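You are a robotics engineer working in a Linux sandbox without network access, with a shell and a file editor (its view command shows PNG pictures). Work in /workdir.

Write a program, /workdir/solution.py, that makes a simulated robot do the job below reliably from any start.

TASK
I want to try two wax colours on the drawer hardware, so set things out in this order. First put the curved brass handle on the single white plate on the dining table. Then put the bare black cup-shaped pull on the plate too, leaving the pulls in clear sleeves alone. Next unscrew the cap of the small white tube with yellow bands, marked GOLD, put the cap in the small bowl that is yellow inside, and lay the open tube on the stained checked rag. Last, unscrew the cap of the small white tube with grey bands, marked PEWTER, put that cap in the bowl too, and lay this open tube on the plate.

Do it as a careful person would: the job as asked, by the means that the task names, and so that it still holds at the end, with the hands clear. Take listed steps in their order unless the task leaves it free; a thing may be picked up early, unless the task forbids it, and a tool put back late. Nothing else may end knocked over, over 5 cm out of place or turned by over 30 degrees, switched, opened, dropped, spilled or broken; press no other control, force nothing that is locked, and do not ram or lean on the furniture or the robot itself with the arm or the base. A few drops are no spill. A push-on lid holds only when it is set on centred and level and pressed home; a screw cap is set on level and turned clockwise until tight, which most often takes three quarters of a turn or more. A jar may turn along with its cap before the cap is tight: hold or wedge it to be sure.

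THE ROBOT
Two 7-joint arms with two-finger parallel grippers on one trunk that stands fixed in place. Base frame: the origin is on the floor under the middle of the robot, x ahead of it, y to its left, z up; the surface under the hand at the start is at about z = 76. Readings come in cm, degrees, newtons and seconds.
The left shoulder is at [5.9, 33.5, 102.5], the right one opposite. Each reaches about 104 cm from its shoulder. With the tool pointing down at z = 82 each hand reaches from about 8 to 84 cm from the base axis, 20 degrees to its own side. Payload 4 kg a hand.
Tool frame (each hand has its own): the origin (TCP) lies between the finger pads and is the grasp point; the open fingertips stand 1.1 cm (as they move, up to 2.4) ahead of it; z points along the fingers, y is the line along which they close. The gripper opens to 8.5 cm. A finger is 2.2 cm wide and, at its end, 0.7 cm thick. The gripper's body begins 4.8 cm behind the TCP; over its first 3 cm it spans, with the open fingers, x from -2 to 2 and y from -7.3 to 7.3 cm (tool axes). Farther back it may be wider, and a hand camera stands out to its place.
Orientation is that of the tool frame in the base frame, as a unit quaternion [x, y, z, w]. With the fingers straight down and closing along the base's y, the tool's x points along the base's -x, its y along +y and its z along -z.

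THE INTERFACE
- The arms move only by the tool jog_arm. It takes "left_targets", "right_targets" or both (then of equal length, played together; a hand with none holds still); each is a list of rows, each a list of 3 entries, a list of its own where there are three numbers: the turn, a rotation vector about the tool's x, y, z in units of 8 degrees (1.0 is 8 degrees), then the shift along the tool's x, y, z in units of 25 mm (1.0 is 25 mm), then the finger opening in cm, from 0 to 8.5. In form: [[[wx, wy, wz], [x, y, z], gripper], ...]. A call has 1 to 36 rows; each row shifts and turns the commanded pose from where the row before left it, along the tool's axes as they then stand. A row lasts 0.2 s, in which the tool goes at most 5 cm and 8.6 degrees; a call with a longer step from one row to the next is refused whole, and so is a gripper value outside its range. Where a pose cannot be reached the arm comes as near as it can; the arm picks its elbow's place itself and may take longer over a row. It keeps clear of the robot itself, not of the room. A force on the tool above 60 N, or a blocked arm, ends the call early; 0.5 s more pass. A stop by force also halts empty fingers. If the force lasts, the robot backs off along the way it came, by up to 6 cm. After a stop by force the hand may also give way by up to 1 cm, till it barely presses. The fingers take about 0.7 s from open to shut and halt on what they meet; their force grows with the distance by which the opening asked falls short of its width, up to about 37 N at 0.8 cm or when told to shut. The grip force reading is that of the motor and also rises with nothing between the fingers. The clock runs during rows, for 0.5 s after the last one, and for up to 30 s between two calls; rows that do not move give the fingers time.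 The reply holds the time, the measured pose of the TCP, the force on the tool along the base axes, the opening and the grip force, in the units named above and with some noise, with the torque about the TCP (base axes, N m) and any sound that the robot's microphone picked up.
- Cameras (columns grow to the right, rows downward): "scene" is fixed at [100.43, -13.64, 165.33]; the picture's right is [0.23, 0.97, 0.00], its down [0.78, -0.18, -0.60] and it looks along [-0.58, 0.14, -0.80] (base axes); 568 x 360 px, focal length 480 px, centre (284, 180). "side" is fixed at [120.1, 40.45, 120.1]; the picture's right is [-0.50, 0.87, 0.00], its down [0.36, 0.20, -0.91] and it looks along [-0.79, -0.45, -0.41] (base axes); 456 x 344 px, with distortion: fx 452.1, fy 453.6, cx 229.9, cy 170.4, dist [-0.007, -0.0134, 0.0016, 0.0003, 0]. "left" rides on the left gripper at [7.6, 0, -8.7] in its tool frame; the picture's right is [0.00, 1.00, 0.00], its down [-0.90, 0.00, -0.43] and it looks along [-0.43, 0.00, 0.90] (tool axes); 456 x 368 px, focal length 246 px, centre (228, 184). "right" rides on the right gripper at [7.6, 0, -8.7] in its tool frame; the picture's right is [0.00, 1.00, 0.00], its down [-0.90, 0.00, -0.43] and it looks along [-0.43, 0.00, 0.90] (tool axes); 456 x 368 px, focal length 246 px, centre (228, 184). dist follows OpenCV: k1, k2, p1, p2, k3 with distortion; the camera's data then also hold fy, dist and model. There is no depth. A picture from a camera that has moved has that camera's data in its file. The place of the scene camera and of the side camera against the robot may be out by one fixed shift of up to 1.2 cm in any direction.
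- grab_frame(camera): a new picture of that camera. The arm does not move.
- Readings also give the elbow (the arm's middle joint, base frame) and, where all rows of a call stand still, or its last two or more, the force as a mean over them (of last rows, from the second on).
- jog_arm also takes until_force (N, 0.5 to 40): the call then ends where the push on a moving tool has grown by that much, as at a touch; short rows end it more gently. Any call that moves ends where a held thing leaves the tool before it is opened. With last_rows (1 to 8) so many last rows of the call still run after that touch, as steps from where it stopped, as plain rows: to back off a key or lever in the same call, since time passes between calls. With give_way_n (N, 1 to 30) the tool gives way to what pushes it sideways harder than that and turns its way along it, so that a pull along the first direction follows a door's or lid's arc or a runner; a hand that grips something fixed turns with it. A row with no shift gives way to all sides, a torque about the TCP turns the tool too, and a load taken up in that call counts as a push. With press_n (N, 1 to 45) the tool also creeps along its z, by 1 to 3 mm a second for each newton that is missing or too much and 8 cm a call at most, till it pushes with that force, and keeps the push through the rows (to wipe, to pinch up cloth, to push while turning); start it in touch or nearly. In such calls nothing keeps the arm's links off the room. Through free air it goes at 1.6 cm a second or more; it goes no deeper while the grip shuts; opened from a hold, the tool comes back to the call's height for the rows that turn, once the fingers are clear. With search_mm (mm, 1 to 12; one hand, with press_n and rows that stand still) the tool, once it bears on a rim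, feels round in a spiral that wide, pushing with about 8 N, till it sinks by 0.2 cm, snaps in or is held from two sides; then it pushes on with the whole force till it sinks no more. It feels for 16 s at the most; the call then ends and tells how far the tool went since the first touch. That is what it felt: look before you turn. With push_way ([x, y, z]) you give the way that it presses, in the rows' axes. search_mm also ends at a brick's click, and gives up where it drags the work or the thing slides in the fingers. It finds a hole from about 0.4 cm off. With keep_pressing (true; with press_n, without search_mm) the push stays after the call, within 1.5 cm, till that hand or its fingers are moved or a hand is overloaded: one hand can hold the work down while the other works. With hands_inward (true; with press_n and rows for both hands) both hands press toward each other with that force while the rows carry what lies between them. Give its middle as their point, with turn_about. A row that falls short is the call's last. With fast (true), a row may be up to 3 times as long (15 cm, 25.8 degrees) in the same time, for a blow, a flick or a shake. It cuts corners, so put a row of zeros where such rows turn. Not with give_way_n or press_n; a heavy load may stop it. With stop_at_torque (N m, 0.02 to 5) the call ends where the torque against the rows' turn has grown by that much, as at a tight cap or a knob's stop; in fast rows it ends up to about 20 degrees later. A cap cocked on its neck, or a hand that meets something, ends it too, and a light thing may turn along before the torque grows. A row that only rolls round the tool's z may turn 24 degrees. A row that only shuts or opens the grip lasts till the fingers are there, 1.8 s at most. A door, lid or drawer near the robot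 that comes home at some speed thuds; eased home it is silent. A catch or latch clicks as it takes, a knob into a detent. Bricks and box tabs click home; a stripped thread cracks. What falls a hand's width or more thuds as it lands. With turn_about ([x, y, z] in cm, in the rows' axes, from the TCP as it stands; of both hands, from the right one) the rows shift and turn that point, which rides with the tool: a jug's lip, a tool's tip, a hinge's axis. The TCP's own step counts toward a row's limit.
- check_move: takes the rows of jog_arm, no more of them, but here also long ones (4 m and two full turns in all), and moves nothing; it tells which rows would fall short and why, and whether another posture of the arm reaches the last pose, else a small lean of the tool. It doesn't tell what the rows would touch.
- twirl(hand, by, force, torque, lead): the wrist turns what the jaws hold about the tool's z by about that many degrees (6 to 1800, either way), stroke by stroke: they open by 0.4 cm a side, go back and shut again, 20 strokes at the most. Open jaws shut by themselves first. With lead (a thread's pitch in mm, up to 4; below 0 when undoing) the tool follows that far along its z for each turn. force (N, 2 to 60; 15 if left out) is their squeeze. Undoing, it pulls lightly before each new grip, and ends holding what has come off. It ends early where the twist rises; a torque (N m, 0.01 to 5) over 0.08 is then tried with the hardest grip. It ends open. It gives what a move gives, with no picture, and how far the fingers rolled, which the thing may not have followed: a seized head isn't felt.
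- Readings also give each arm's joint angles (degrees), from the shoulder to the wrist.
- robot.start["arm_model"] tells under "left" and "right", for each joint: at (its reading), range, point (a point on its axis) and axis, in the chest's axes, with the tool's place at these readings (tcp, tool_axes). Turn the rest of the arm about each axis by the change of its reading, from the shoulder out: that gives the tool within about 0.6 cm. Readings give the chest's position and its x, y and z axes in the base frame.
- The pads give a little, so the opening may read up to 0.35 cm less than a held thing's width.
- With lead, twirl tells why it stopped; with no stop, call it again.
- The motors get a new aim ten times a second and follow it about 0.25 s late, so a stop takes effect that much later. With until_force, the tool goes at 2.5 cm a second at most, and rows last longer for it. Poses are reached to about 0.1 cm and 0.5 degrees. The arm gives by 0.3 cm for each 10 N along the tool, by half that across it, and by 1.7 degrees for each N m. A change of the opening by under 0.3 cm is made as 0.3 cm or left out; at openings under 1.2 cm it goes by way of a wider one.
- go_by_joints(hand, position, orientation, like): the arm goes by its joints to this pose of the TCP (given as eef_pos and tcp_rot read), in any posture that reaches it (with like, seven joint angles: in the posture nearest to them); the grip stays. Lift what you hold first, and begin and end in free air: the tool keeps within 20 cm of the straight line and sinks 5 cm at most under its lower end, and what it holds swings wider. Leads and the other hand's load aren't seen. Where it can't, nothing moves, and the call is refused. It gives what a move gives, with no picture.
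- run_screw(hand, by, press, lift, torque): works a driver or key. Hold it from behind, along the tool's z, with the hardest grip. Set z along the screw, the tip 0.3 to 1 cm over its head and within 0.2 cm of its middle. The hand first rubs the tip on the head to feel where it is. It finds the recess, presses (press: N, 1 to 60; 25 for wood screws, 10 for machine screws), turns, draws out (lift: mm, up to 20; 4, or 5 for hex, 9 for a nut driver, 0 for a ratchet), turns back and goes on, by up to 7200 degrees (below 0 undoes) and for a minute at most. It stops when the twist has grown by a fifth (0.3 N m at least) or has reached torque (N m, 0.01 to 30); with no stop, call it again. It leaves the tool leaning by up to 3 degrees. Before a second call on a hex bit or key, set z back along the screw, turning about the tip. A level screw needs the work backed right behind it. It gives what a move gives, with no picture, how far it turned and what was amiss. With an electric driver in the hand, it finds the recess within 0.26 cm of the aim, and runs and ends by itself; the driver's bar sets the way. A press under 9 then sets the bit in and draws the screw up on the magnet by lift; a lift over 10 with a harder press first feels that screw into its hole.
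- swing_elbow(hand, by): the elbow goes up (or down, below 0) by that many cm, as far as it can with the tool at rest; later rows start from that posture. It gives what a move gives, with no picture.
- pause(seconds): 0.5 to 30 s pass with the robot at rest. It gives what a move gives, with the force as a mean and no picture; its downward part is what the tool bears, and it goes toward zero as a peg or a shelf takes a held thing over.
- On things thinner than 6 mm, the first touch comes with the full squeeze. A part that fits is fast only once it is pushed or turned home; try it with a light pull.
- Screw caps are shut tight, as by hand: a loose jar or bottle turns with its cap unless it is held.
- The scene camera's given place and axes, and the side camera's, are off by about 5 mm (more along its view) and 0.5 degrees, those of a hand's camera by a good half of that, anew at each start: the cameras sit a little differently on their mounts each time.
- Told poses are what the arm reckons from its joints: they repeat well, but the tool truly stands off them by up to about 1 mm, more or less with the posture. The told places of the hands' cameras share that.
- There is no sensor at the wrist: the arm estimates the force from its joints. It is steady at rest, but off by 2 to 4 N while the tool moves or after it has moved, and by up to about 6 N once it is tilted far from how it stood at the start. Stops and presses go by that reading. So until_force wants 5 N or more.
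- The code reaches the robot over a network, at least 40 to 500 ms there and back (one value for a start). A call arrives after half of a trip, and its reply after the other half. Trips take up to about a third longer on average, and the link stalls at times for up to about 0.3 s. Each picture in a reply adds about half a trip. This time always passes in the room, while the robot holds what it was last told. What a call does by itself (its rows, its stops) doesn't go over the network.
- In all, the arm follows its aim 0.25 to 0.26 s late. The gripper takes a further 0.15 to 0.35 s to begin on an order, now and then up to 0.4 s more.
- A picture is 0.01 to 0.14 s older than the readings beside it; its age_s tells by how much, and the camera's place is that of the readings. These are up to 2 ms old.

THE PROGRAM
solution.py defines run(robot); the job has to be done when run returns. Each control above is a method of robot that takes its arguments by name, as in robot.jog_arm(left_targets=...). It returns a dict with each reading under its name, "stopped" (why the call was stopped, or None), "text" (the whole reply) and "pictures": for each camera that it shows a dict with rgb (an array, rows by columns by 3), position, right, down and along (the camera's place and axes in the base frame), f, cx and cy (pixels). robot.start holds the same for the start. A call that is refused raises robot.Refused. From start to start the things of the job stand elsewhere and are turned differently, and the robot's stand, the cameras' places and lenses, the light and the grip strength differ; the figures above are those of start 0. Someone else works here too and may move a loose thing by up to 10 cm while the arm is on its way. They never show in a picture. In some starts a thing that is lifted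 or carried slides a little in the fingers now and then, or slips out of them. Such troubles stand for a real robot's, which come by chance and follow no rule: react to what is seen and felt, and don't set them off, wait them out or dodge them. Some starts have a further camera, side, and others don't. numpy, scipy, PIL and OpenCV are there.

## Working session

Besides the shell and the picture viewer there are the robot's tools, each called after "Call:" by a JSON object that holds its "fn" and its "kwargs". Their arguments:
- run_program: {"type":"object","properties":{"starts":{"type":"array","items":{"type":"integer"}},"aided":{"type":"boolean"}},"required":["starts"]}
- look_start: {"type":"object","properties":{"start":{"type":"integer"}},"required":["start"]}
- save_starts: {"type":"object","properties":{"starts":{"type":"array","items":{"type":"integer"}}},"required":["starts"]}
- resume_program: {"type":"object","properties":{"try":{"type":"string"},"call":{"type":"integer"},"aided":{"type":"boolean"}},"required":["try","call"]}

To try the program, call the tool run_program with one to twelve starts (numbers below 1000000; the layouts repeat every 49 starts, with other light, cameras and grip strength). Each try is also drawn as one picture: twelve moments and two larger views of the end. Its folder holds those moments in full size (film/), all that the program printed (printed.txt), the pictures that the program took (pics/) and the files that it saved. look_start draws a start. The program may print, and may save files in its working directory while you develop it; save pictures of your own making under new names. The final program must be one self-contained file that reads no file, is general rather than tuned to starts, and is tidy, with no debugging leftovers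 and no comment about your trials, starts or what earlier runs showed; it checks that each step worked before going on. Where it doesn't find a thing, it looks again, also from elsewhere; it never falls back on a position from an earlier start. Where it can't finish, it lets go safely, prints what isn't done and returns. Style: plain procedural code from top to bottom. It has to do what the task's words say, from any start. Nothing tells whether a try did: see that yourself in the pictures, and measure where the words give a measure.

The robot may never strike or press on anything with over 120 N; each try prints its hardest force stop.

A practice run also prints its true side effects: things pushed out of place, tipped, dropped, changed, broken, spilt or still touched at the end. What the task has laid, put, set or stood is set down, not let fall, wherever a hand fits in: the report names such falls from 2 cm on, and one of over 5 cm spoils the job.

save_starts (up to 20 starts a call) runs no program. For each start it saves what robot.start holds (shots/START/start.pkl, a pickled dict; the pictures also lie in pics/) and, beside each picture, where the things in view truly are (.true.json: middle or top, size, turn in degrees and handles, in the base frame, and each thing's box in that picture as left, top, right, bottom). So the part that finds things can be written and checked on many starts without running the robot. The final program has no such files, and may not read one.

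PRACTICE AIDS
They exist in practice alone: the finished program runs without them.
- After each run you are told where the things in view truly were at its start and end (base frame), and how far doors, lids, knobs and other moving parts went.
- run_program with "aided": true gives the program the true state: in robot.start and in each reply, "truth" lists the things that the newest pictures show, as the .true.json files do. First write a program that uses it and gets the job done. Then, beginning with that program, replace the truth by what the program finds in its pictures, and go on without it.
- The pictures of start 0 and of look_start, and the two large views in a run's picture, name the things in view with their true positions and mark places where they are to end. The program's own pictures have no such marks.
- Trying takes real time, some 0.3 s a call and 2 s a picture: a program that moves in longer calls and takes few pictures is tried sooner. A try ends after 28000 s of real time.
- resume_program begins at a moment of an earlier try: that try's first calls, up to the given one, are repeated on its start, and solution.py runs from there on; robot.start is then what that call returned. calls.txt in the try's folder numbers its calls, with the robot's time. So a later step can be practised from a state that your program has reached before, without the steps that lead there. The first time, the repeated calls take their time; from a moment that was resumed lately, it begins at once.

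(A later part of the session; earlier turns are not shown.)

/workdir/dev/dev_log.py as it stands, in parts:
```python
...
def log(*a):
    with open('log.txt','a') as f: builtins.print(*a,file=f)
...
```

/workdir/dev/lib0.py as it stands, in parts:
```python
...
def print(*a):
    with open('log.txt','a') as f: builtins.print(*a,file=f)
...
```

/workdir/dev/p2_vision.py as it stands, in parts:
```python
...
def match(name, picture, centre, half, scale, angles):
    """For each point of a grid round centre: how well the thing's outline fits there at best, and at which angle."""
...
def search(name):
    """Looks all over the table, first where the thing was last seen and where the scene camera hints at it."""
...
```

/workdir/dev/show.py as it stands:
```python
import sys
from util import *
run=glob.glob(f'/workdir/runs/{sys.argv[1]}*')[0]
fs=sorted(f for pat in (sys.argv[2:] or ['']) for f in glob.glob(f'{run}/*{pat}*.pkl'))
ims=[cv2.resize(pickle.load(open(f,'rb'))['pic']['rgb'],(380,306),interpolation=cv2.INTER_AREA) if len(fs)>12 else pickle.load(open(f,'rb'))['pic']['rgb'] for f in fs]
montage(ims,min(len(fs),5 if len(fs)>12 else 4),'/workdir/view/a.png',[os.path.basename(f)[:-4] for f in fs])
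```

Call:
{"fn": "run_program", "kwargs": {"starts": [15,22,28,37,66,51,98,86], "aided": true}}

```text
start 15: the program ran to its end; ended at 371 s after 201 calls; force stops 0; side effects: none; picture: runs/023_start15/film.png
truly, at the start (base frame, cm): curved brass handle middle [51.4, -1.1, 76.5], turned -71.0 degrees; tea plate middle [30.1, -10.6, 77.0], turned -101.0 degrees; cup pull middle [57.9, 13.5, 77.1], turned 172.0 degrees; gold wax tube middle [46.6, -18.6, 76.7], turned 110.0 degrees; small bowl middle [27.9, -34.5, 78.3], turned -174.0 degrees; checked rag middle [42.9, 17.9, 76.4], its own corners [[38.0, 26.7, 76.8], [35.4, 16.1, 76.2], [52.7, 10.1, 76.1], [53.6, 14.5, 77.0]], 100% lying open; pewter wax tube middle [45.3, -29.0, 76.7], turned 120.0 degrees; tube cap middle [50.1, -17.3, 77.2], turned 110.0 degrees; tube cap middle [48.5, -27.1, 77.2], turned 120.0 degrees; pull sleeve middle [61.9, -29.3, 77.0], its own corners [[65.4, -21.6, 76.8], [56.2, -22.8, 76.4], [59.2, -37.1, 77.0], [67.3, -35.7, 77.0]], 92% lying open; pull sleeve middle [62.6, -11.8, 77.0], its own corners [[55.8, -16.7, 76.9], [64.4, -20.3, 76.4], [69.0, -6.4, 77.0], [61.2, -3.6, 77.0]], 93% lying open; wrapped cup pull middle [62.2, -30.4, 77.2], turned 100.0 degrees; wrapped cup pull middle [63.0, -10.7, 77.2], turned -110.0 degrees; empty sleeve middle [56.0, -47.8, 76.1], its own corners [[52.7, -56.2, 76.2], [61.9, -54.5, 76.3], [59.2, -39.8, 76.1], [50.2, -41.4, 76.3]], 100% lying open; machine screw middle [75.2, 4.5, 76.4], turned 37.0 degrees; machine screw middle [75.8, 4.2, 76.4], turned -142.0 degrees
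truly, at the end (base frame, cm): curved brass handle middle [34.9, -10.7, 78.0], turned -90.0 degrees; tea plate middle [30.3, -10.5, 77.0], turned -101.0 degrees; cup pull middle [27.2, -10.4, 77.6], turned 88.0 degrees; gold wax tube middle [42.3, 17.4, 76.9], turned -125.0 degrees; small bowl middle [27.9, -34.5, 78.3], turned -174.0 degrees; checked rag middle [42.9, 17.9, 76.3], its own corners [[37.9, 26.7, 76.9], [35.4, 16.1, 76.2], [52.7, 10.1, 76.1], [53.6, 14.5, 77.1]], 100% lying open; pewter wax tube middle [33.0, -10.4, 77.2], turned -174.0 degrees; tube cap middle [28.7, -33.1, 77.4], turned -122.0 degrees; tube cap middle [27.2, -35.4, 77.4], turned -123.0 degrees; empty sleeve middle [56.0, -47.8, 76.1], its own corners [[52.7, -56.2, 76.2], [61.9, -54.5, 76.3], [59.2, -39.8, 76.1], [50.2, -41.4, 76.3]], 100% lying open; pull sleeve middle [61.9, -29.3, 77.0], its own corners [[65.4, -21.6, 76.8], [56.2, -22.8, 76.4], [59.2, -37.1, 77.0], [67.3, -35.7, 77.0]], 92% lying open; wrapped cup pull middle [62.2, -30.4, 77.2], turned 100.0 degrees; pull sleeve middle [62.6, -11.8, 77.0], its own corners [[55.8, -16.7, 76.9], [64.4, -20.3, 76.4], [69.0, -6.4, 77.0], [61.2, -3.6, 77.0]], 93% lying open; pull sleeve middle [73.2, -45.0, 77.0], its own corners [[65.3, -42.2, 76.8], [67.3, -51.4, 76.4], [81.3, -47.1, 77.0], [79.2, -39.2, 77.1]], 92% lying open; wrapped cup pull middle [63.0, -10.7, 77.2], turned -110.0 degrees; wrapped cup pull middle [74.3, -44.7, 77.2], turned -165.0 degrees

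start 22: the program ran to its end; ended at 331 s after 175 calls; force stops 0; side effects: none; picture: runs/023_start22/film.png
truly, at the start (base frame, cm): curved brass handle middle [77.5, -14.4, 76.5], turned 89.0 degrees; tea plate middle [39.5, -4.7, 77.0], turned 178.0 degrees; cup pull middle [65.8, 6.7, 77.1], turned 155.0 degrees; gold wax tube middle [46.6, -18.6, 76.7], turned 110.0 degrees; small bowl middle [29.1, -37.8, 78.3], turned -2.0 degrees; checked rag middle [42.9, 18.0, 76.3], its own corners [[37.8, 26.7, 76.8], [35.5, 16.0, 76.3], [52.7, 10.3, 76.1], [53.7, 14.9, 76.6]], 100% lying open; pewter wax tube middle [45.3, -29.0, 76.7], turned 120.0 degrees; tube cap middle [48.5, -27.1, 77.2], turned 120.0 degrees; wrapped cup pull middle [62.2, -30.4, 77.2], turned 100.0 degrees; pull sleeve middle [61.9, -29.3, 77.0], its own corners [[65.4, -21.6, 76.8], [56.2, -22.8, 76.4], [59.2, -37.1, 77.0], [67.3, -35.7, 77.0]], 92% lying open; empty sleeve middle [56.0, -47.8, 76.1], its own corners [[52.7, -56.2, 76.2], [61.9, -54.5, 76.3], [59.2, -39.8, 76.1], [50.2, -41.4, 76.3]], 100% lying open; tube cap middle [50.1, -17.3, 77.2], turned 110.0 degrees; pull sleeve middle [73.2, -45.0, 77.0], its own corners [[65.3, -42.2, 76.8], [67.3, -51.4, 76.4], [81.3, -47.1, 77.0], [79.2, -39.2, 77.1]], 92% lying open; wrapped cup pull middle [74.3, -44.7, 77.2], turned -165.0 degrees; pull sleeve middle [62.6, -11.8, 77.0], its own corners [[55.8, -16.7, 76.9], [64.4, -20.3, 76.4], [69.0, -6.4, 77.0], [61.2, -3.6, 77.0]], 93% lying open; wrapped cup pull middle [63.0, -10.7, 77.2], turned -110.0 degrees
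truly, at the end (base frame, cm): curved brass handle middle [44.5, -4.6, 78.1], turned -91.0 degrees; tea plate middle [39.5, -4.7, 77.0], turned 177.0 degrees; cup pull middle [36.7, -5.0, 77.6], turned 95.0 degrees; gold wax tube middle [42.5, 17.1, 76.9], turned -114.0 degrees; small bowl middle [29.1, -37.8, 78.3], turned -2.0 degrees; checked rag middle [42.9, 18.0, 76.3], its own corners [[37.8, 26.6, 76.9], [35.5, 16.0, 76.3], [52.8, 10.3, 76.1], [53.7, 14.9, 76.7]], 100% lying open; pewter wax tube middle [42.4, -4.7, 77.2], turned -177.0 degrees; tube cap middle [29.9, -36.8, 77.4], turned -130.0 degrees; tube cap middle [28.3, -38.8, 77.4], turned -132.0 degrees; empty sleeve middle [56.0, -47.8, 76.1], its own corners [[52.7, -56.2, 76.2], [61.9, -54.5, 76.3], [59.2, -39.8, 76.1], [50.2, -41.4, 76.3]], 100% lying open; pull sleeve middle [61.9, -29.3, 77.0], its own corners [[65.4, -21.6, 76.8], [56.2, -22.8, 76.4], [59.2, -37.1, 77.0], [67.3, -35.7, 77.0]], 92% lying open; wrapped cup pull middle [62.2, -30.4, 77.2], turned 100.0 degrees; pull sleeve middle [62.6, -11.8, 77.0], its own corners [[55.8, -16.7, 76.9], [64.4, -20.3, 76.4], [69.0, -6.4, 77.0], [61.2, -3.6, 77.0]], 93% lying open; pull sleeve middle [73.2, -45.0, 77.0], its own corners [[65.3, -42.2, 76.8], [67.3, -51.4, 76.4], [81.3, -47.1, 77.0], [79.2, -39.2, 77.1]], 92% lying open; wrapped cup pull middle [63.0, -10.7, 77.2], turned -110.0 degrees; wrapped cup pull middle [74.3, -44.7, 77.2], turned -165.0 degrees

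start 28: the program ran to its end; ended at 340 s after 179 calls; force stops 0; side effects: none; picture: runs/023_start28/film.png
truly, at the start (base frame, cm): curved brass handle middle [75.7, -1.9, 76.5], turned 8.0 degrees; tea plate middle [30.3, -15.8, 77.0], turned -9.0 degrees; cup pull middle [62.8, 12.2, 77.1], turned 2.0 degrees; gold wax tube middle [46.6, -18.6, 76.7], turned 110.0 degrees; small bowl middle [30.5, -43.1, 78.3], turned -29.0 degrees; checked rag middle [42.9, 18.0, 76.3], its own corners [[37.8, 26.7, 76.8], [35.5, 16.0, 76.3], [52.7, 10.3, 76.1], [53.7, 14.9, 76.6]], 100% lying open; pewter wax tube middle [45.3, -29.0, 76.7], turned 120.0 degrees; tube cap middle [50.1, -17.3, 77.2], turned 110.0 degrees; tube cap middle [48.5, -27.1, 77.2], turned 120.0 degrees; pull sleeve middle [61.9, -29.3, 77.0], its own corners [[65.4, -21.6, 76.8], [56.2, -22.8, 76.4], [59.2, -37.1, 77.0], [67.3, -35.7, 77.0]], 92% lying open; wrapped cup pull middle [62.2, -30.4, 77.2], turned 100.0 degrees; pull sleeve middle [62.6, -11.8, 77.0], its own corners [[55.8, -16.7, 76.9], [64.4, -20.3, 76.4], [69.0, -6.4, 77.0], [61.2, -3.6, 77.0]], 93% lying open; wrapped cup pull middle [63.0, -10.7, 77.2], turned -110.0 degrees; empty sleeve middle [56.0, -47.8, 76.1], its own corners [[52.7, -56.2, 76.2], [61.9, -54.5, 76.3], [59.2, -39.8, 76.1], [50.2, -41.4, 76.3]], 100% lying open; machine screw middle [75.2, 4.5, 76.4], turned 37.0 degrees; machine screw middle [75.8, 4.2, 76.4], turned -142.0 degrees
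truly, at the end (base frame, cm): curved brass handle middle [34.9, -16.1, 78.0], turned -88.0 degrees; tea plate middle [30.6, -15.7, 77.0], turned -9.0 degrees; cup pull middle [27.5, -15.6, 77.6], turned 89.0 degrees; gold wax tube middle [43.4, 16.7, 76.9], turned -116.0 degrees; small bowl middle [30.5, -43.1, 78.3], turned -29.0 degrees; checked rag middle [42.9, 18.0, 76.3], its own corners [[37.8, 26.6, 76.9], [35.5, 16.0, 76.2], [52.8, 10.3, 76.1], [53.7, 14.9, 76.7]], 100% lying open; pewter wax tube middle [33.5, -16.3, 77.2], turned -178.0 degrees; tube cap middle [31.6, -42.3, 77.4], turned -146.0 degrees; tube cap middle [29.5, -43.9, 77.4], turned -142.0 degrees; empty sleeve middle [56.0, -47.8, 76.1], its own corners [[52.7, -56.2, 76.2], [61.9, -54.5, 76.3], [59.2, -39.8, 76.1], [50.2, -41.4, 76.3]], 100% lying open; pull sleeve middle [61.9, -29.3, 77.0], its own corners [[65.4, -21.6, 76.8], [56.2, -22.8, 76.4], [59.2, -37.1, 77.0], [67.3, -35.7, 77.0]], 92% lying open; wrapped cup pull middle [62.2, -30.4, 77.2], turned 100.0 degrees; pull sleeve middle [62.6, -11.8, 77.0], its own corners [[55.8, -16.7, 76.9], [64.4, -20.3, 76.4], [69.0, -6.4, 77.0], [61.2, -3.6, 77.0]], 93% lying open; pull sleeve middle [73.2, -45.0, 77.0], its own corners [[65.3, -42.2, 76.8], [67.3, -51.4, 76.4], [81.3, -47.1, 77.0], [79.2, -39.2, 77.1]], 92% lying open; wrapped cup pull middle [63.0, -10.7, 77.2], turned -110.0 degrees; wrapped cup pull middle [74.3, -44.7, 77.2], turned -165.0 degrees

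start 37: the program ran to its end; ended at 300 s after 161 calls; force stops 0; side effects: none; picture: runs/023_start37/film.png
truly, at the start (base frame, cm): curved brass handle middle [52.0, 3.2, 76.5], turned -93.0 degrees; tea plate middle [30.3, 1.1, 77.0], turned -173.0 degrees; cup pull middle [78.4, 5.2, 77.1], turned -88.0 degrees; gold wax tube middle [46.6, -8.6, 76.7], turned 110.0 degrees; small bowl middle [29.4, -50.9, 78.3], turned 111.0 degrees; checked rag middle [42.9, 28.0, 76.3], its own corners [[37.8, 36.7, 76.8], [35.5, 26.0, 76.3], [52.8, 20.3, 76.1], [53.7, 24.9, 76.6]], 100% lying open; pewter wax tube middle [45.3, -19.0, 76.7], turned 120.0 degrees; tube cap middle [48.5, -17.1, 77.2], turned 120.0 degrees; pull sleeve middle [61.9, -19.3, 77.0], its own corners [[65.4, -11.6, 76.8], [56.2, -12.8, 76.4], [59.2, -27.1, 77.0], [67.3, -25.7, 77.0]], 92% lying open; wrapped cup pull middle [62.2, -20.4, 77.2], turned 100.0 degrees; tube cap middle [50.1, -7.3, 77.2], turned 110.0 degrees; empty sleeve middle [56.0, -37.8, 76.1], its own corners [[52.7, -46.2, 76.2], [61.9, -44.5, 76.3], [59.2, -29.8, 76.1], [50.2, -31.4, 76.3]], 100% lying open; pull sleeve middle [62.7, -1.8, 77.0], its own corners [[55.8, -6.7, 76.9], [64.4, -10.3, 76.4], [69.0, 3.6, 77.0], [61.2, 6.4, 77.0]], 93% lying open; wrapped cup pull middle [63.0, -0.7, 77.2], turned -110.0 degrees; pull sleeve middle [73.2, -35.0, 77.0], its own corners [[65.3, -32.2, 76.8], [67.3, -41.4, 76.4], [81.3, -37.1, 77.0], [79.2, -29.2, 77.1]], 92% lying open; wrapped cup pull middle [74.3, -34.7, 77.2], turned -165.0 degrees
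truly, at the end (base frame, cm): curved brass handle middle [34.8, 0.6, 78.0], turned -90.0 degrees; tea plate middle [30.2, 1.0, 77.0], turned -173.0 degrees; cup pull middle [27.7, 1.3, 77.6], turned 80.0 degrees; gold wax tube middle [43.2, 27.4, 76.9], turned -121.0 degrees; small bowl middle [29.4, -50.9, 78.3], turned 111.0 degrees; checked rag middle [42.9, 28.0, 76.3], its own corners [[37.8, 36.6, 76.9], [35.5, 26.0, 76.3], [52.8, 20.3, 76.1], [53.7, 24.9, 76.7]], 100% lying open; pewter wax tube middle [33.1, 0.5, 77.2], turned -175.0 degrees; empty sleeve middle [56.0, -37.8, 76.1], its own corners [[52.7, -46.2, 76.2], [61.9, -44.5, 76.3], [59.2, -29.8, 76.1], [50.2, -31.4, 76.3]], 100% lying open; tube cap middle [30.6, -50.4, 77.4], turned 180.0 degrees; tube cap middle [28.2, -51.4, 77.4], turned -157.0 degrees; wrapped cup pull middle [62.2, -20.4, 77.2], turned 100.0 degrees; pull sleeve middle [61.9, -19.3, 77.0], its own corners [[65.4, -11.6, 76.8], [56.2, -12.8, 76.4], [59.2, -27.1, 77.0], [67.3, -25.7, 77.0]], 92% lying open; pull sleeve middle [73.2, -35.0, 77.0], its own corners [[65.3, -32.2, 76.8], [67.3, -41.4, 76.4], [81.3, -37.1, 77.0], [79.2, -29.2, 77.1]], 92% lying open; wrapped cup pull middle [74.3, -34.7, 77.2], turned -165.0 degrees; machine screw middle [69.7, -53.1, 76.3], turned -20.0 degrees; machine screw middle [69.8, -56.4, 76.3], turned 8.0 degrees

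start 66: the program ran to its end; ended at 301 s after 161 calls; force stops 0; side effects: none; picture: runs/023_start66/film.png
truly, at the start (base frame, cm): curved brass handle middle [61.4, 9.3, 76.5], turned -38.0 degrees; tea plate middle [33.0, 1.3, 77.0], turned -4.0 degrees; cup pull middle [61.4, 28.6, 77.1], turned 3.0 degrees; gold wax tube middle [46.6, -13.6, 76.7], turned 110.0 degrees; small bowl middle [39.7, -39.7, 78.3], turned 98.0 degrees; checked rag middle [42.9, 23.0, 76.3], its own corners [[37.8, 31.7, 76.8], [35.5, 21.0, 76.3], [52.7, 15.3, 76.1], [53.7, 19.9, 76.6]], 100% lying open; pewter wax tube middle [45.3, -24.0, 76.7], turned 120.0 degrees; tube cap middle [50.1, -12.3, 77.2], turned 110.0 degrees; tube cap middle [48.6, -22.1, 77.2], turned 120.0 degrees; pull sleeve middle [62.7, -6.8, 77.0], its own corners [[55.8, -11.7, 76.9], [64.4, -15.2, 76.4], [69.0, -1.4, 77.0], [61.2, 1.5, 77.0]], 93% lying open; wrapped cup pull middle [63.0, -5.7, 77.2], turned -110.0 degrees; pull sleeve middle [62.0, -24.3, 77.0], its own corners [[65.4, -16.6, 76.8], [56.2, -17.8, 76.4], [59.2, -32.1, 77.0], [67.3, -30.7, 77.0]], 92% lying open; wrapped cup pull middle [62.2, -25.4, 77.2], turned 100.0 degrees; machine screw middle [75.2, 9.5, 76.4], turned 37.0 degrees; machine screw middle [75.8, 9.2, 76.4], turned -142.0 degrees; screw bag middle [75.8, 9.2, 76.4], its own corners [[79.0, 8.6, 76.2], [77.1, 12.1, 76.2], [72.8, 9.5, 76.5], [74.4, 6.5, 76.5]], 98% lying open
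truly, at the end (base frame, cm): curved brass handle middle [35.5, 1.3, 77.4], turned -94.0 degrees; tea plate middle [33.1, 1.2, 77.0], turned -3.0 degrees; cup pull middle [30.0, 1.2, 77.6], turned 91.0 degrees; gold wax tube middle [43.5, 22.3, 76.9], turned -119.0 degrees; small bowl middle [39.7, -39.7, 78.3], turned 97.0 degrees; checked rag middle [42.9, 23.0, 76.3], its own corners [[37.8, 31.7, 76.9], [35.5, 21.0, 76.3], [52.7, 15.3, 76.1], [53.7, 19.9, 76.8]], 100% lying open; pewter wax tube middle [35.0, 1.8, 77.2], turned -172.0 degrees; tube cap middle [40.3, -38.6, 77.4], turned -130.0 degrees; tube cap middle [38.7, -40.7, 77.4], turned -127.0 degrees; empty sleeve middle [56.0, -42.8, 76.1], its own corners [[52.7, -51.1, 76.2], [61.9, -49.5, 76.3], [59.2, -34.8, 76.1], [50.2, -36.4, 76.3]], 100% lying open; wrapped cup pull middle [62.2, -25.4, 77.2], turned 100.0 degrees; pull sleeve middle [62.0, -24.3, 77.0], its own corners [[65.4, -16.6, 76.8], [56.2, -17.8, 76.4], [59.2, -32.1, 77.0], [67.3, -30.7, 77.0]], 92% lying open; pull sleeve middle [73.3, -40.0, 77.0], its own corners [[65.3, -37.2, 76.8], [67.3, -46.3, 76.4], [81.3, -42.1, 77.0], [79.2, -34.1, 77.1]], 92% lying open; wrapped cup pull middle [74.4, -39.6, 77.2], turned -165.0 degrees; pull sleeve middle [62.7, -6.8, 77.0], its own corners [[55.8, -11.7, 76.9], [64.4, -15.2, 76.4], [69.0, -1.4, 77.0], [61.2, 1.5, 77.0]], 93% lying open; machine screw middle [69.7, -58.1, 76.3], turned -20.0 degrees

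start 51: the program ran to its end; ended at 353 s after 165 calls; force stops 0; side effects: none; picture: runs/023_start51/film.png
truly, at the start (base frame, cm): curved brass handle middle [63.5, 23.2, 76.5], turned 172.0 degrees; tea plate middle [30.0, -8.4, 77.0], turned 89.0 degrees; cup pull middle [68.5, 9.6, 77.1], turned -98.0 degrees; gold wax tube middle [46.6, -13.6, 76.7], turned 110.0 degrees; small bowl middle [30.6, -58.1, 78.3], turned -52.0 degrees; checked rag middle [42.9, 23.0, 76.3], its own corners [[37.8, 31.7, 76.8], [35.5, 21.0, 76.3], [52.7, 15.3, 76.1], [53.7, 19.9, 76.6]], 100% lying open; pewter wax tube middle [45.3, -24.0, 76.7], turned 120.0 degrees; tube cap middle [48.6, -22.1, 77.2], turned 120.0 degrees; pull sleeve middle [62.0, -24.3, 77.0], its own corners [[65.4, -16.6, 76.8], [56.2, -17.8, 76.4], [59.2, -32.1, 77.0], [67.3, -30.7, 77.0]], 92% lying open; wrapped cup pull middle [62.2, -25.4, 77.2], turned 100.0 degrees; tube cap middle [50.1, -12.3, 77.2], turned 110.0 degrees; empty sleeve middle [56.0, -42.8, 76.1], its own corners [[52.7, -51.1, 76.2], [61.9, -49.5, 76.3], [59.2, -34.8, 76.1], [50.2, -36.4, 76.3]], 100% lying open; pull sleeve middle [62.7, -6.8, 77.0], its own corners [[55.8, -11.7, 76.9], [64.4, -15.2, 76.4], [69.0, -1.4, 77.0], [61.2, 1.5, 77.0]], 93% lying open; wrapped cup pull middle [63.0, -5.7, 77.2], turned -110.0 degrees; pull sleeve middle [73.3, -40.0, 77.0], its own corners [[65.3, -37.2, 76.8], [67.3, -46.3, 76.4], [81.3, -42.1, 77.0], [79.2, -34.1, 77.1]], 92% lying open; wrapped cup pull middle [74.4, -39.6, 77.2], turned -165.0 degrees
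truly, at the end (base frame, cm): curved brass handle middle [34.8, -8.9, 78.0], turned -90.0 degrees; tea plate middle [30.0, -8.4, 77.0], turned 89.0 degrees; cup pull middle [27.0, -8.6, 77.6], turned 92.0 degrees; gold wax tube middle [43.5, 21.9, 76.9], turned -122.0 degrees; small bowl middle [30.6, -58.1, 78.3], turned -52.0 degrees; checked rag middle [42.9, 23.0, 76.3], its own corners [[37.7, 31.6, 76.9], [35.5, 21.0, 76.3], [52.7, 15.3, 76.1], [53.7, 19.9, 76.8]], 100% lying open; pewter wax tube middle [32.8, -8.5, 77.2], turned -175.0 degrees; empty sleeve middle [56.0, -42.8, 76.1], its own corners [[52.7, -51.1, 76.2], [61.9, -49.5, 76.3], [59.2, -34.8, 76.1], [50.2, -36.4, 76.3]], 100% lying open; wrapped cup pull middle [62.2, -25.4, 77.2], turned 100.0 degrees; pull sleeve middle [62.0, -24.3, 77.0], its own corners [[65.4, -16.6, 76.8], [56.2, -17.8, 76.4], [59.2, -32.1, 77.0], [67.3, -30.7, 77.0]], 92% lying open; tube cap middle [32.2, -57.5, 77.4], turned -164.0 degrees; tube cap middle [29.7, -58.4, 77.4], turned -161.0 degrees; pull sleeve middle [73.3, -40.0, 77.0], its own corners [[65.3, -37.2, 76.8], [67.3, -46.3, 76.4], [81.3, -42.1, 77.0], [79.2, -34.1, 77.1]], 92% lying open; wrapped cup pull middle [74.4, -39.6, 77.2], turned -165.0 degrees; pull sleeve middle [62.7, -6.8, 77.0], its own corners [[55.8, -11.7, 76.9], [64.4, -15.2, 76.4], [69.0, -1.4, 77.0], [61.2, 1.5, 77.0]], 93% lying open; wrapped cup pull middle [63.0, -5.7, 77.2], turned -110.0 degrees

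start 98: the program ran to its end; ended at 356 s after 163 calls; force stops 0; side effects: none; picture: runs/023_start98/film.png
truly, at the start (base frame, cm): curved brass handle middle [64.0, 10.8, 76.5], turned -166.0 degrees; tea plate middle [43.5, 8.6, 77.0], turned 6.0 degrees; cup pull middle [66.3, 30.0, 77.1], turned 103.0 degrees; gold wax tube middle [46.6, -8.6, 76.7], turned 110.0 degrees; small bowl middle [40.1, -39.2, 78.3], turned -133.0 degrees; checked rag middle [42.9, 28.0, 76.3], its own corners [[37.8, 36.7, 76.8], [35.5, 26.0, 76.3], [52.8, 20.3, 76.1], [53.7, 24.9, 76.6]], 100% lying open; pewter wax tube middle [45.3, -19.0, 76.7], turned 120.0 degrees; tube cap middle [50.1, -7.3, 77.2], turned 110.0 degrees; tube cap middle [48.5, -17.1, 77.2], turned 120.0 degrees; pull sleeve middle [62.7, -1.8, 77.0], its own corners [[55.8, -6.7, 76.9], [64.4, -10.3, 76.4], [69.0, 3.6, 77.0], [61.2, 6.4, 77.0]], 93% lying open; wrapped cup pull middle [63.0, -0.7, 77.2], turned -110.0 degrees; pull sleeve middle [61.9, -19.3, 77.0], its own corners [[65.4, -11.6, 76.8], [56.2, -12.8, 76.4], [59.2, -27.1, 77.0], [67.3, -25.7, 77.0]], 92% lying open; wrapped cup pull middle [62.2, -20.4, 77.2], turned 100.0 degrees; machine screw middle [75.2, 14.5, 76.4], turned 37.0 degrees; machine screw middle [75.8, 14.2, 76.4], turned -142.0 degrees; screw bag middle [75.8, 14.1, 76.4], its own corners [[79.0, 13.6, 76.2], [77.1, 17.1, 76.2], [72.8, 14.5, 76.5], [74.4, 11.4, 76.5]], 98% lying open
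truly, at the end (base frame, cm): curved brass handle middle [47.5, 8.1, 77.6], turned -76.0 degrees; tea plate middle [43.8, 8.5, 77.0], turned 6.0 degrees; cup pull middle [40.8, 8.7, 77.6], turned 89.0 degrees; gold wax tube middle [42.8, 27.4, 76.9], turned -117.0 degrees; small bowl middle [40.1, -39.2, 78.3], turned -133.0 degrees; checked rag middle [42.9, 28.0, 76.3], its own corners [[37.8, 36.6, 76.9], [35.5, 26.0, 76.3], [52.8, 20.3, 76.1], [53.7, 24.9, 76.7]], 100% lying open; pewter wax tube middle [46.5, 7.5, 77.3], turned -178.0 degrees; tube cap middle [40.9, -38.2, 77.4], turned -130.0 degrees; tube cap middle [39.1, -40.3, 77.4], turned -136.0 degrees; empty sleeve middle [56.0, -37.8, 76.1], its own corners [[52.7, -46.2, 76.2], [61.9, -44.5, 76.3], [59.2, -29.8, 76.1], [50.2, -31.4, 76.3]], 100% lying open; wrapped cup pull middle [62.2, -20.4, 77.2], turned 100.0 degrees; pull sleeve middle [61.9, -19.3, 77.0], its own corners [[65.4, -11.6, 76.8], [56.2, -12.8, 76.4], [59.2, -27.1, 77.0], [67.3, -25.7, 77.0]], 92% lying open; pull sleeve middle [73.2, -35.0, 77.0], its own corners [[65.3, -32.2, 76.8], [67.3, -41.4, 76.4], [81.3, -37.1, 77.0], [79.2, -29.2, 77.1]], 92% lying open; wrapped cup pull middle [74.3, -34.7, 77.2], turned -165.0 degrees; machine screw middle [69.7, -53.1, 76.3], turned -20.0 degrees; machine screw middle [69.8, -56.4, 76.3], turned 8.0 degrees

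start 86: the program ran to its end; ended at 264 s after 113 calls; force stops 0; side effects: pull was dropped, not set down; cup pull was let fall 6 cm into its place; picture: runs/023_start86/film.png
truly, at the start (base frame, cm): curved brass handle middle [52.0, 3.2, 76.5], turned -93.0 degrees; tea plate middle [30.3, 1.1, 77.0], turned -173.0 degrees; cup pull middle [78.4, 5.2, 77.1], turned -88.0 degrees; gold wax tube middle [46.6, -8.6, 76.7], turned 110.0 degrees; small bowl middle [29.4, -50.9, 78.3], turned 111.0 degrees; checked rag middle [42.9, 28.0, 76.3], its own corners [[37.8, 36.7, 76.8], [35.5, 26.0, 76.3], [52.8, 20.3, 76.1], [53.7, 24.9, 76.6]], 100% lying open; pewter wax tube middle [45.3, -19.0, 76.7], turned 120.0 degrees; tube cap middle [48.5, -17.1, 77.2], turned 120.0 degrees; tube cap middle [50.1, -7.3, 77.2], turned 110.0 degrees; pull sleeve middle [61.9, -19.3, 77.0], its own corners [[65.4, -11.6, 76.8], [56.2, -12.8, 76.4], [59.2, -27.1, 77.0], [67.3, -25.7, 77.0]], 92% lying open; wrapped cup pull middle [62.2, -20.4, 77.2], turned 100.0 degrees; pull sleeve middle [62.7, -1.8, 77.0], its own corners [[55.8, -6.7, 76.9], [64.4, -10.3, 76.4], [69.0, 3.6, 77.0], [61.2, 6.4, 77.0]], 93% lying open; wrapped cup pull middle [63.0, -0.7, 77.2], turned -110.0 degrees; empty sleeve middle [56.0, -37.8, 76.1], its own corners [[52.7, -46.2, 76.2], [61.9, -44.5, 76.3], [59.2, -29.8, 76.1], [50.2, -31.4, 76.3]], 100% lying open; pull sleeve middle [73.2, -35.0, 77.0], its own corners [[65.3, -32.2, 76.8], [67.3, -41.4, 76.4], [81.3, -37.1, 77.0], [79.2, -29.2, 77.1]], 92% lying open; wrapped cup pull middle [74.3, -34.7, 77.2], turned -165.0 degrees
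truly, at the end (base frame, cm): curved brass handle middle [34.9, 1.1, 78.0], turned -89.0 degrees; tea plate middle [30.6, 1.2, 77.0], turned -173.0 degrees; cup pull middle [84.1, 5.2, 78.0], turned -89.0 degrees; gold wax tube middle [46.6, -8.6, 76.7], turned 110.0 degrees; small bowl middle [29.4, -50.9, 78.3], turned 111.0 degrees; checked rag middle [42.9, 28.0, 76.3], its own corners [[37.8, 36.7, 76.8], [35.5, 26.0, 76.3], [52.8, 20.3, 76.1], [53.7, 24.9, 76.6]], 100% lying open; pewter wax tube middle [45.3, -19.0, 76.7], turned 120.0 degrees; empty sleeve middle [56.0, -37.8, 76.1], its own corners [[52.7, -46.2, 76.2], [61.9, -44.5, 76.3], [59.2, -29.8, 76.1], [50.2, -31.4, 76.3]], 100% lying open; tube cap middle [48.5, -17.1, 77.2], turned 120.0 degrees; wrapped cup pull middle [62.2, -20.4, 77.2], turned 100.0 degrees; pull sleeve middle [61.9, -19.3, 77.0], its own corners [[65.4, -11.6, 76.8], [56.2, -12.8, 76.4], [59.2, -27.1, 77.0], [67.3, -25.7, 77.0]], 92% lying open; tube cap middle [50.1, -7.3, 77.2], turned 110.0 degrees; pull sleeve middle [73.2, -35.0, 77.0], its own corners [[65.3, -32.2, 76.8], [67.3, -41.4, 76.4], [81.3, -37.1, 77.0], [79.2, -29.2, 77.1]], 92% lying open; wrapped cup pull middle [74.3, -34.7, 77.2], turned -165.0 degrees; machine screw middle [71.0, -54.7, 76.3], turned -6.0 degrees; machine screw middle [70.9, -57.8, 76.3], turned 22.0 degrees
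Stopped: the pull is nowhere to be seen. Not done: pull on the plate, GOLD cap in the bowl, open GOLD tube on the rag, PEWTER cap in the bowl, open PEWTER tube on the plate.
```

```bash
cd /workdir/dev; grep -n -v "^  " ../runs/023_start86/log.txt | cut -c1-150 | sed -n 1,60p; awk '/SET_DOWN/{f=1} f' ../runs/023_start86/log.txt | grep "^  " | sed -n 1,22p | cut -c1-190; ls ../runs/023_start86 | head -40
```

```text
1:CAMERA_OFFSET [ 0.18  0.08 -0.02]
2:WHITE_BALANCE [1.06 1.02 1.  ]
3:CAMERA_OFFSET [0.15 0.05 0.1 ]
4:WHITE_BALANCE [1.02 1.03 1.  ]
5:PIC 5 start left
6:PIC 6 start right
7:SIGHTINGS plate 0.95/0.31@30.2,1.3,0
8:SEE plate None true ([30.3, 1.1, 77.0], -173.0, 0)
9:SIGHTINGS plate
10:SEE plate None true ([30.3, 1.1, 77.0], -173.0, 0)
11:PIC 7 search-plate scene
12:SIGHTINGS plate 0.89/1.00@30.4,1.3,0
14:PIC 8 search-plate right
15:SIGHTINGS plate 0.76/1.00@30.2,0.9,0
16:SEE plate (array([30.2,  0.9]), 0) true ([30.3, 1.1, 77.0], -173.0, 0)
17:SEARCH plate (array([30.2,  0.9, 76. ]), np.int64(0))
18:SIGHTINGS handle 0.67/1.00@53.2,3.1,-2
19:SEE handle (array([53.16,  3.1 ]), -2) true ([52.0, 3.2, 76.5], -93.0, 0)
22:PIC 9 pickup-handle right
23:SIGHTINGS handle 0.65/1.00@53.3,3.4,-2 0.03/0.76@49.6,-1.9,292
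24:SEE handle (array([53.26,  3.4 ]), -2) true ([52.0, 3.2, 76.5], -93.0, 0)
30:PIC 10 carryto-plate right
31:SIGHTINGS plate 0.57/0.55@30.1,1.4,0
32:SEE plate (array([30.1,  1.4]), 0) true ([30.3, 1.1, 77.0], -173.0, 0)
40:SET_DOWN right True
42:PIC 11 putonplate-handle right
43:SIGHTINGS plate 0.72/0.97@30.4,1.3,0
44:SEE plate (array([30.4,  1.3]), 0) true ([30.6, 1.2, 77.0], -173.0, 0)
45:AREA brass 11.1
46:SIGHTINGS pull 0.76/0.61@78.1,5.7,10 0.44/0.94@47.1,-8.0,280 0.34/1.00@51.1,21.7,324
47:SIGHTINGS pull 0.63/0.63@35.1,35.3,152 0.14/1.00@42.3,35.1,26 0.15/0.81@40.9,-4.9,92
48:SEE pull None true ([78.4, 5.2, 77.1], -88.0, 0)
49:SIGHTINGS pull 0.56/1.00@45.1,-18.7,122 0.54/1.00@46.9,-8.2,116 0.29/1.00@54.9,-32.3,102
50:SIGHTINGS pull 0.51/0.72@62.0,-38.7,6 0.35/1.00@54.6,-4.0,288 0.38/0.77@61.7,-32.0,348
51:SEE pull None true ([78.4, 5.2, 77.1], -88.0, 0)
52:PIC 12 search-pull scene
53:SIGHTINGS pull 0.85/1.00@77.7,5.3,2 0.65/1.00@44.5,-18.7,120 0.53/1.00@46.3,-7.9,116
55:PIC 13 search-pull right
56:SIGHTINGS pull 0.57/1.00@45.3,-18.7,126 0.52/1.00@47.3,-8.1,118 0.30/1.00@34.7,-4.8,126
57:SIGHTINGS pull 0.30/1.00@46.1,-14.1,320 0.17/1.00@16.5,-35.2,8 0.14/0.76@20.8,-19.8,180
58:SEE pull None true ([78.4, 5.2, 77.1], -88.0, 0)
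60:PIC 14 search-pull right
61:SIGHTINGS pull 0.85/1.00@78.3,5.3,0 0.33/1.00@75.9,13.9,104 0.31/1.00@88.3,3.7,280
62:SIGHTINGS pull 0.26/1.00@79.9,16.9,190 0.19/0.86@82.4,-30.3,2 0.18/0.78@56.7,-1.4,158
63:SEE pull (array([78.3,  5.3]), 0) true ([78.4, 5.2, 77.1], -88.0, 0)
64:SEARCH pull (array([78.3,  5.3, 76. ]), np.int64(0))
67:PIC 15 pickup-pull left
68:SIGHTINGS pull 0.92/1.00@78.5,5.2,2 0.32/1.00@88.6,3.6,280 0.51/0.46@74.2,15.7,226
69:SIGHTINGS pull 0.25/0.56@65.8,7.2,72 0.07/0.89@75.6,9.1,300 0.02/1.00@88.2,-1.3,244
70:SEE pull (array([78.5,  5.2]), 2) true ([78.4, 5.2, 77.1], -88.0, 0)
78:PIC 16 pickup-pull left
79:SIGHTINGS pull 0.16/0.86@77.2,13.9,90 0.16/0.81@84.9,5.6,172 0.12/0.85@90.6,5.1,340
80:SIGHTINGS pull 0.33/0.86@68.7,4.8,248 0.21/1.00@86.8,-1.3,114 0.20/0.95@81.2,5.8,308
81:SEE pull None true ([84.1, 5.2, 78.0], -89.0, 90)
82:PIC 17 search-pull scene
83:SIGHTINGS pull 0.67/1.00@44.4,-18.7,120 0.52/1.00@46.2,-8.0,116 0.43/1.00@13.7,-53.2,286
86:PIC 18 search-pull right
87:SIGHTINGS pull 0.32/1.00@75.8,13.9,104 0.26/0.98@61.0,-14.0,280 0.22/1.00@84.7,6.1,170
88:SIGHTINGS pull 0.43/0.81@70.0,4.6,60 0.31/1.00@79.4,6.9,58 0.29/1.00@83.9,-21.7,232
89:SEE pull None true ([84.1, 5.2, 78.0], -89.0, 90)
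   38.0 r 4 [30.02 -1.85 92.98] -90 [-0. -0.] g 8.5 8.52 0.1 F [-1.4, -0.5, 0.8] q [10. 55. 27.] e 142 
   45.8 r 11 [ 43.28 -30.06 102.06] 180 [-0.  0.] g 8.5 8.52 0.0 F [-0.6, 1.6, 1.3] q [-1. 70. -4.] e 144 
   51.0 r 12 [ 75.5   -8.2  100.54] -180 [15.  5.] g 8.5 8.52 0.0 F [-3.0, 1.9, -1.4] q [ -1.  79. -19.] e 127 
   56.6 r 13 [ 42.   -36.08 102.03] 157 [ 0. -0.] g 8.5 8.52 0.1 F [-1.6, 0.7, 1.3] q [ -1.  69. -17.] e 144 
   60.3 l 14 [77.63  9.04 85.17] 90 [  4. -24.] g 8.5 8.52 0.0 F [-0.9, 0.0, -0.7] q [-8. 75. 81.] e 117 
   63.3 l 4 [78.09  7.23 82.19] 92 [  5. -20.] g 5.6 5.64 0.0 F [-0.9, 0.6, 1.8] q [-6. 73. 76.] e 115 
   66.5 l 8 [78.25  6.01 78.9 ] 92 [  5. -20.] g 5.6 5.64 0.0 F [-0.9, 0.3, 0.6] q [-6. 71. 76.] e 113 
   69.0 l 3 [78.48  6.02 79.43] 92 [  5. -20.] g 0.0 0.92 43.9 F [-1.6, 1.0, 1.8] q [-6. 71. 76.] e 113 STOP stopped in row 1 (left hand): the held thing left the tool; the commanded pose is
   71.1 l 4 [77.78  8.2  84.89] 92 [  5. -20.] g 0.0 0.0 35.3 F [-1.0, 0.4, 2.0] q [-6. 76. 76.] e 117 STOP stopped in row 4 (left hand): the held thing left the tool; the commanded pose is 
   71.9 l 1 [77.79  8.2  84.89] 92 [  5. -20.] g 0.0 0.0 35.2 F [-1.0, 0.2, 2.2] q [-6. 76. 76.] e 117 STOP stopped in row 1 (left hand): the held thing left the tool; the commanded pose is 
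   73.7 l 1 [77.77  8.22 84.81] 92 [  5. -20.] g 0.0 0.0 35.1 F [-1.5, -0.2, 2.7] q [-6. 76. 76.] e 117 
   75.4 l 1 [77.78  8.35 85.38] 92 [  5. -20.] g 8.5 8.52 1.3 F [-0.8, 0.2, 0.5] q [-6. 76. 76.] e 117 
   82.5 l 14 [ 42.04  36.03 101.89] 107 [ 0. -0.] g 8.5 8.52 0.1 F [-1.9, -1.3, 1.1] q [ 1. 69. 76.] e 144 
   86.6 r 13 [ 75.6   -8.43 100.68] 180 [15.  5.] g 8.5 8.52 0.0 F [-1.7, 2.0, -1.0] q [ -1.  80. -20.] e 127 
   90.9 r 3 [ 67.66  -6.67 101.81] 180 [4. 2.] g 8.5 8.52 0.0 F [-0.4, 1.5, -0.5] q [ -1.  96. -23.] e 127 
   96.9 r 12 [ 42.14 -36.02 101.93] 153 [-0. -0.] g 8.5 8.52 0.1 F [0.2, 1.3, 1.2] q [ -2.  70. -20.] e 144 
  101.0 l 12 [ 76.97  19.21 101.23] 180 [12. -2.] g 8.5 8.52 0.2 F [-0.1, -0.6, 1.1] q [ -5.  88. -10.] e 126 
  104.7 l 3 [ 69.37  17.93 101.89] -180 [-0. -0.] g 8.5 8.52 0.0 F [0.0, 0.3, 1.2] q [ -5. 102. -12.] e 127 
  110.2 l 10 [ 41.93  35.87 102.11] -164 [0. 1.] g 8.5 8.52 0.1 F [-1.0, 1.1, 1.8] q [ -1.  69. -10.] e 144 
  113.6 r 9 [ 43.32  -6.07 102.03] 180 [ 0. -0.] g 8.5 8.52 0.0 F [-1.0, -1.1, -0.5] q [  3.  74. -38.] e 141 
  118.5 r 7 [ 43.35 -29.92 101.92] 180 [0. 0.] g 8.5 8.52 0.2 F [-0.8, 1.4, -1.1] q [-0. 70. -4.] e 144 
  123.6 r 8 [ 56.22  -6.01 102.05] -180 [ 0. -0.] g 8.5 8.52 0.1 F [-1.0, 0.5, 0.0] q [  2.  85. -29.] e 136 
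calls.txt
film
film.png
log.txt
p05_start_left.pkl
p06_start_right.pkl
p07_search-plate_scene.pkl
p08_search-plate_right.pkl
p09_pickup-handle_right.pkl
p10_carryto-plate_right.pkl
p11_putonplate-handle_right.pkl
p12_search-pull_scene.pkl
p13_search-pull_right.pkl
p14_search-pull_right.pkl
p15_pickup-pull_left.pkl
p16_pickup-pull_left.pkl
p17_search-pull_scene.pkl
p18_search-pull_right.pkl
p19_search-pull_right.pkl
p20_search-pull_left.pkl
p21_search-pull_left.pkl
p22_search-pull_right.pkl
p23_search-pull_right.pkl
p24_search-pull_right.pkl
p25_search-pull_left.pkl
p26_search-pull_right.pkl
p27_search-pull_right.pkl
p28_search-pull_right.pkl
p29_search-pull_left.pkl
p30_search-pull_right.pkl
p31_search-pull_left.pkl
p32_search-pull_right.pkl
p33_search-pull_right.pkl
p34_search-pull_right.pkl
p35_search-pull_right.pkl
p36_search-pull_left.pkl
p37_search-pull_left.pkl
p38_search-pull_right.pkl
p39_search-pull_right.pkl
p40_search-pull_right.pkl
```

```bash
cd /workdir/dev; python3 show.py 023_start86 p15 p16 p18 p20; for s in 37 22 28 66; do echo == $s; awk '/pickup-pull/{f=1} f' ../runs/023_start$s/log.txt | grep "^  " | sed -n 1,5p | cut -c1-150; done; grep -h "left the tool" ../runs/023_start86/calls.txt | head -3; sed -n 24,32p ../runs/023_start86/calls.txt | cut -c1-200
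```

```text
== 37
   57.5 l 4 [78.11  7.03 82.06] 92 [  5. -19.] g 5.6 5.63 0.0 F [0.9, 0.0, 0.7] q [-24.  74.  81.] e 115 
   59.5 l 7 [78.29  5.9  78.81] 92 [  5. -20.] g 5.6 5.63 0.1 F [-0.1, -0.2, 0.9] q [-24.  73.  80.] e 113 
   61.5 l 3 [78.46  5.86 79.37] 92 [  5. -20.] g 0.0 0.88 38.1 F [-0.3, 0.2, 5.0] q [-24.  74.  80.] e 113 
   63.0 l 5 [77.64  8.09 84.43] 92 [  5. -20.] g 0.0 0.4 34.5 F [0.1, -0.6, -2.3] q [-24.  76.  81.] e 117 
   67.8 l 21 [27.96 -2.41 86.9 ] -121 [0. 0.] g 0.0 0.4 34.4 F [-1.1, -0.1, -1.8] q [-34.  54. -84.] e 137 
== 22
   48.2 l 4 [65.64  6.69 81.95] 156 [ 0. -0.] g 5.6 5.63 0.0 F [0.2, 0.4, 0.7] q [-11.  68.   6.] e 124 
   50.2 l 7 [65.64  6.69 78.42] 156 [ 0. -0.] g 5.6 5.63 0.1 F [-0.6, 0.9, -0.6] q [-13.  65.   7.] e 123 
   52.5 l 3 [65.64  6.69 78.44] 156 [0. 0.] g 0.0 1.12 39.9 F [-0.1, 0.1, -1.5] q [-13.  65.   7.] e 123 
   54.1 l 5 [65.69  6.74 85.06] 156 [0. 0.] g 0.0 1.12 39.6 F [0.6, 0.8, -1.5] q [-12.  73.   6.] e 125 
   56.5 l 9 [37.82 -0.72 87.03] 115 [0. 0.] g 0.0 1.12 39.3 F [-0.7, -0.4, 0.3] q [-2. 50. 20.] e 138 
== 28
   48.1 l 4 [62.68 11.97 81.9 ] 2 [0. 0.] g 5.6 5.63 0.1 F [1.7, 0.1, 1.3] q [ 34.  66. 137.] e 125 
   50.1 l 7 [62.67 12.05 78.44] 2 [0. 0.] g 5.6 5.63 0.0 F [1.2, -0.4, 1.4] q [ 35.  62. 136.] e 124 
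   51.4 l 3 [62.67 12.05 78.52] 2 [-0. -0.] g 0.0 1.08 0.5 F [0.2, -0.7, 2.8] q [ 35.  62. 136.] e 124 STOP stopped in row 1 (left hand): the held thi
   53.0 l 5 [62.68 12.1  84.97] 2 [-0. -0.] g 0.0 1.08 42.3 F [1.2, 1.1, -1.1] q [ 32.  70. 138.] e 127 
   54.3 r 3 [ 41.97 -44.11 101.99] 49 [ 0. -0.] g 8.5 8.5 0.1 F [0.7, 0.7, -0.4] q [  -9.   71. -103.] e 143 
== 66
   43.0 l 4 [61.36 28.61 81.98] -176 [0. 0.] g 5.6 5.6 0.0 F [0.1, 0.1, 0.1] q [  5.  54. -12.] e 132 
   45.9 l 8 [61.5  28.8  78.36] -176 [-0. -0.] g 5.6 5.6 0.2 F [0.8, 0.9, 0.2] q [  5.  49. -12.] e 130 
   47.9 l 3 [61.54 28.8  78.5 ] -176 [0. 0.] g 0.0 1.13 37.1 F [0.3, 1.9, 2.7] q [  5.  49. -12.] e 130 
   49.5 l 5 [61.33 28.66 84.93] -176 [-0. -0.] g 0.0 1.13 36.7 F [-0.9, 0.2, -0.5] q [  4.  57. -12.] e 133 
   52.7 l 13 [31.93 -2.64 87.03] -115 [0. 0.] g 0.0 1.13 36.9 F [1.5, 0.2, -0.8] q [  -6.   48. -113.] e 139 
24 46.1 s grab_frame
25 51.0 s jog_arm
26 51.4 s grab_frame
27 56.6 s jog_arm
28 60.3 s jog_arm
29 60.7 s grab_frame
30 63.3 s jog_arm
31 66.5 s jog_arm
32 69.0 s jog_arm
```

View /workdir/view/a.png

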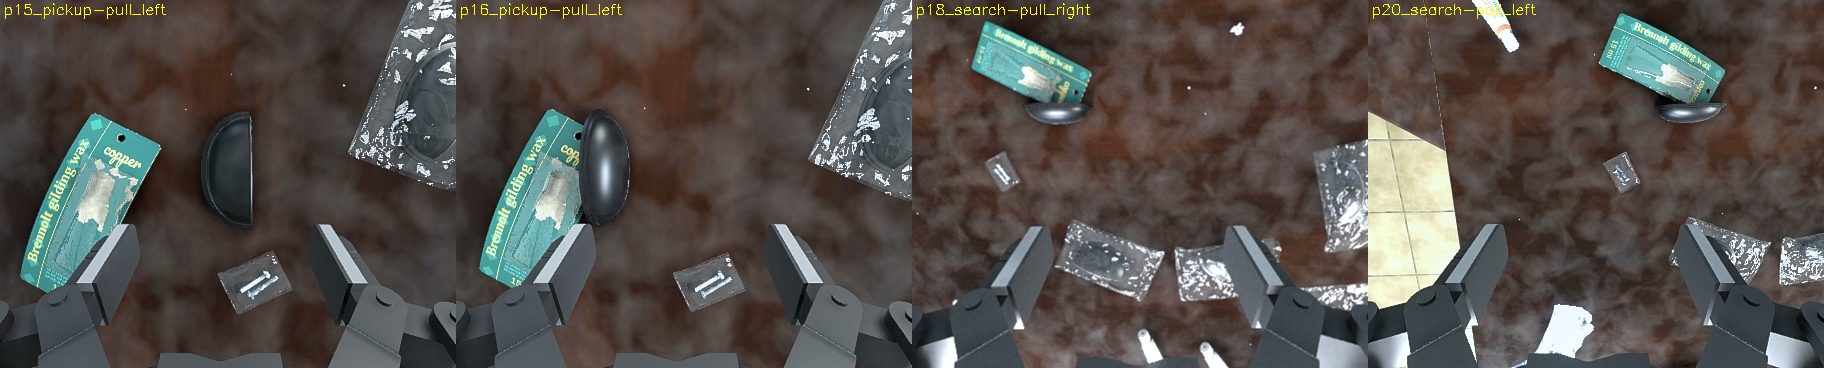

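```bash
cd /workdir/runs; for d in 015* 016* 017* 018* 019* 023*; do python3 - $d <<'E'
import sys,re
d=sys.argv[1]; tag=''; out=[]; prev={}
for l in open(d+'/log.txt'):
    if l.startswith('PIC'): tag=l.split()[2]
    m=re.match(r'\s+([\d.]+) ([lr]) (\d+) \[\s*([-\d. ]+)\].* g ([-\d.]+) ([-\d.]+) ([\d.]+)',l)
    if not m: continue
    t,h,n,p,o,g,f=m.groups(); o,g=float(o),float(g); z=float(p.split()[2])
    if h in prev and abs(prev[h][0]-o)<.01 and prev[h][1]-g>.12 and o<2.5: out.append(f'{t}s {h} {tag} z{prev[h][2]:.1f}>{z:.1f} g{prev[h][1]}>{g}'+(' L'+re.search(r'row (\d+)',l).group(1)+'/'+n if 'left the tool' in l else ''))
    prev[h]=o,g,z
print(d,out)
E
done
```

```text
015_start1 []
016_start10 []
016_start22 ['399.9s r  z78.5>83.4 g2.37>0.0 L4/5']
016_start29 []
016_start30 []
016_start31 ['47.6s r  z80.0>83.5 g2.53>0.48']
016_start37 ['69.6s l  z85.0>84.5 g2.35>1.96', '176.1s l  z78.5>84.0 g2.35>0.0 L5/5', '192.2s l  z79.2>84.4 g1.43>0.0 L4/4', '206.3s l  z78.6>85.0 g2.35>2.11']
017_start37 ['186.3s l  z78.5>83.7 g2.09>0.0 L5/5', '257.1s l  z78.3>84.7 g2.09>0.0 L5/5']
018_start10 []
018_start13 []
018_start15 []
018_start22 []
018_start28 ['199.8s l  z78.5>84.7 g2.34>1.85 L5/5']
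018_start31 ['49.4s r  z80.0>83.4 g2.48>0.53']
018_start5 []
018_start8 []
019_start2 []
019_start3 []
019_start37 []
019_start4 []
023_start15 ['87.0s l pickup-gold z78.5>84.5 g2.28>1.88 L5/5', '183.4s l search-gold z83.5>84.5 g1.68>1.51']
023_start22 []
023_start28 []
023_start37 ['63.0s l pickup-pull z79.4>84.4 g0.88>0.4', '206.2s l pickup-pewter z85.1>84.4 g2.29>1.96']
023_start51 []
023_start66 []
023_start86 ['71.1s l pickup-pull z79.4>84.9 g0.92>0.0 L4/4']
023_start98 ['92.7s l pickup-gold z78.5>84.4 g2.4>1.88 L5/5', '109.5s l pickup-gold z85.0>84.5 g2.4>2.28']
```

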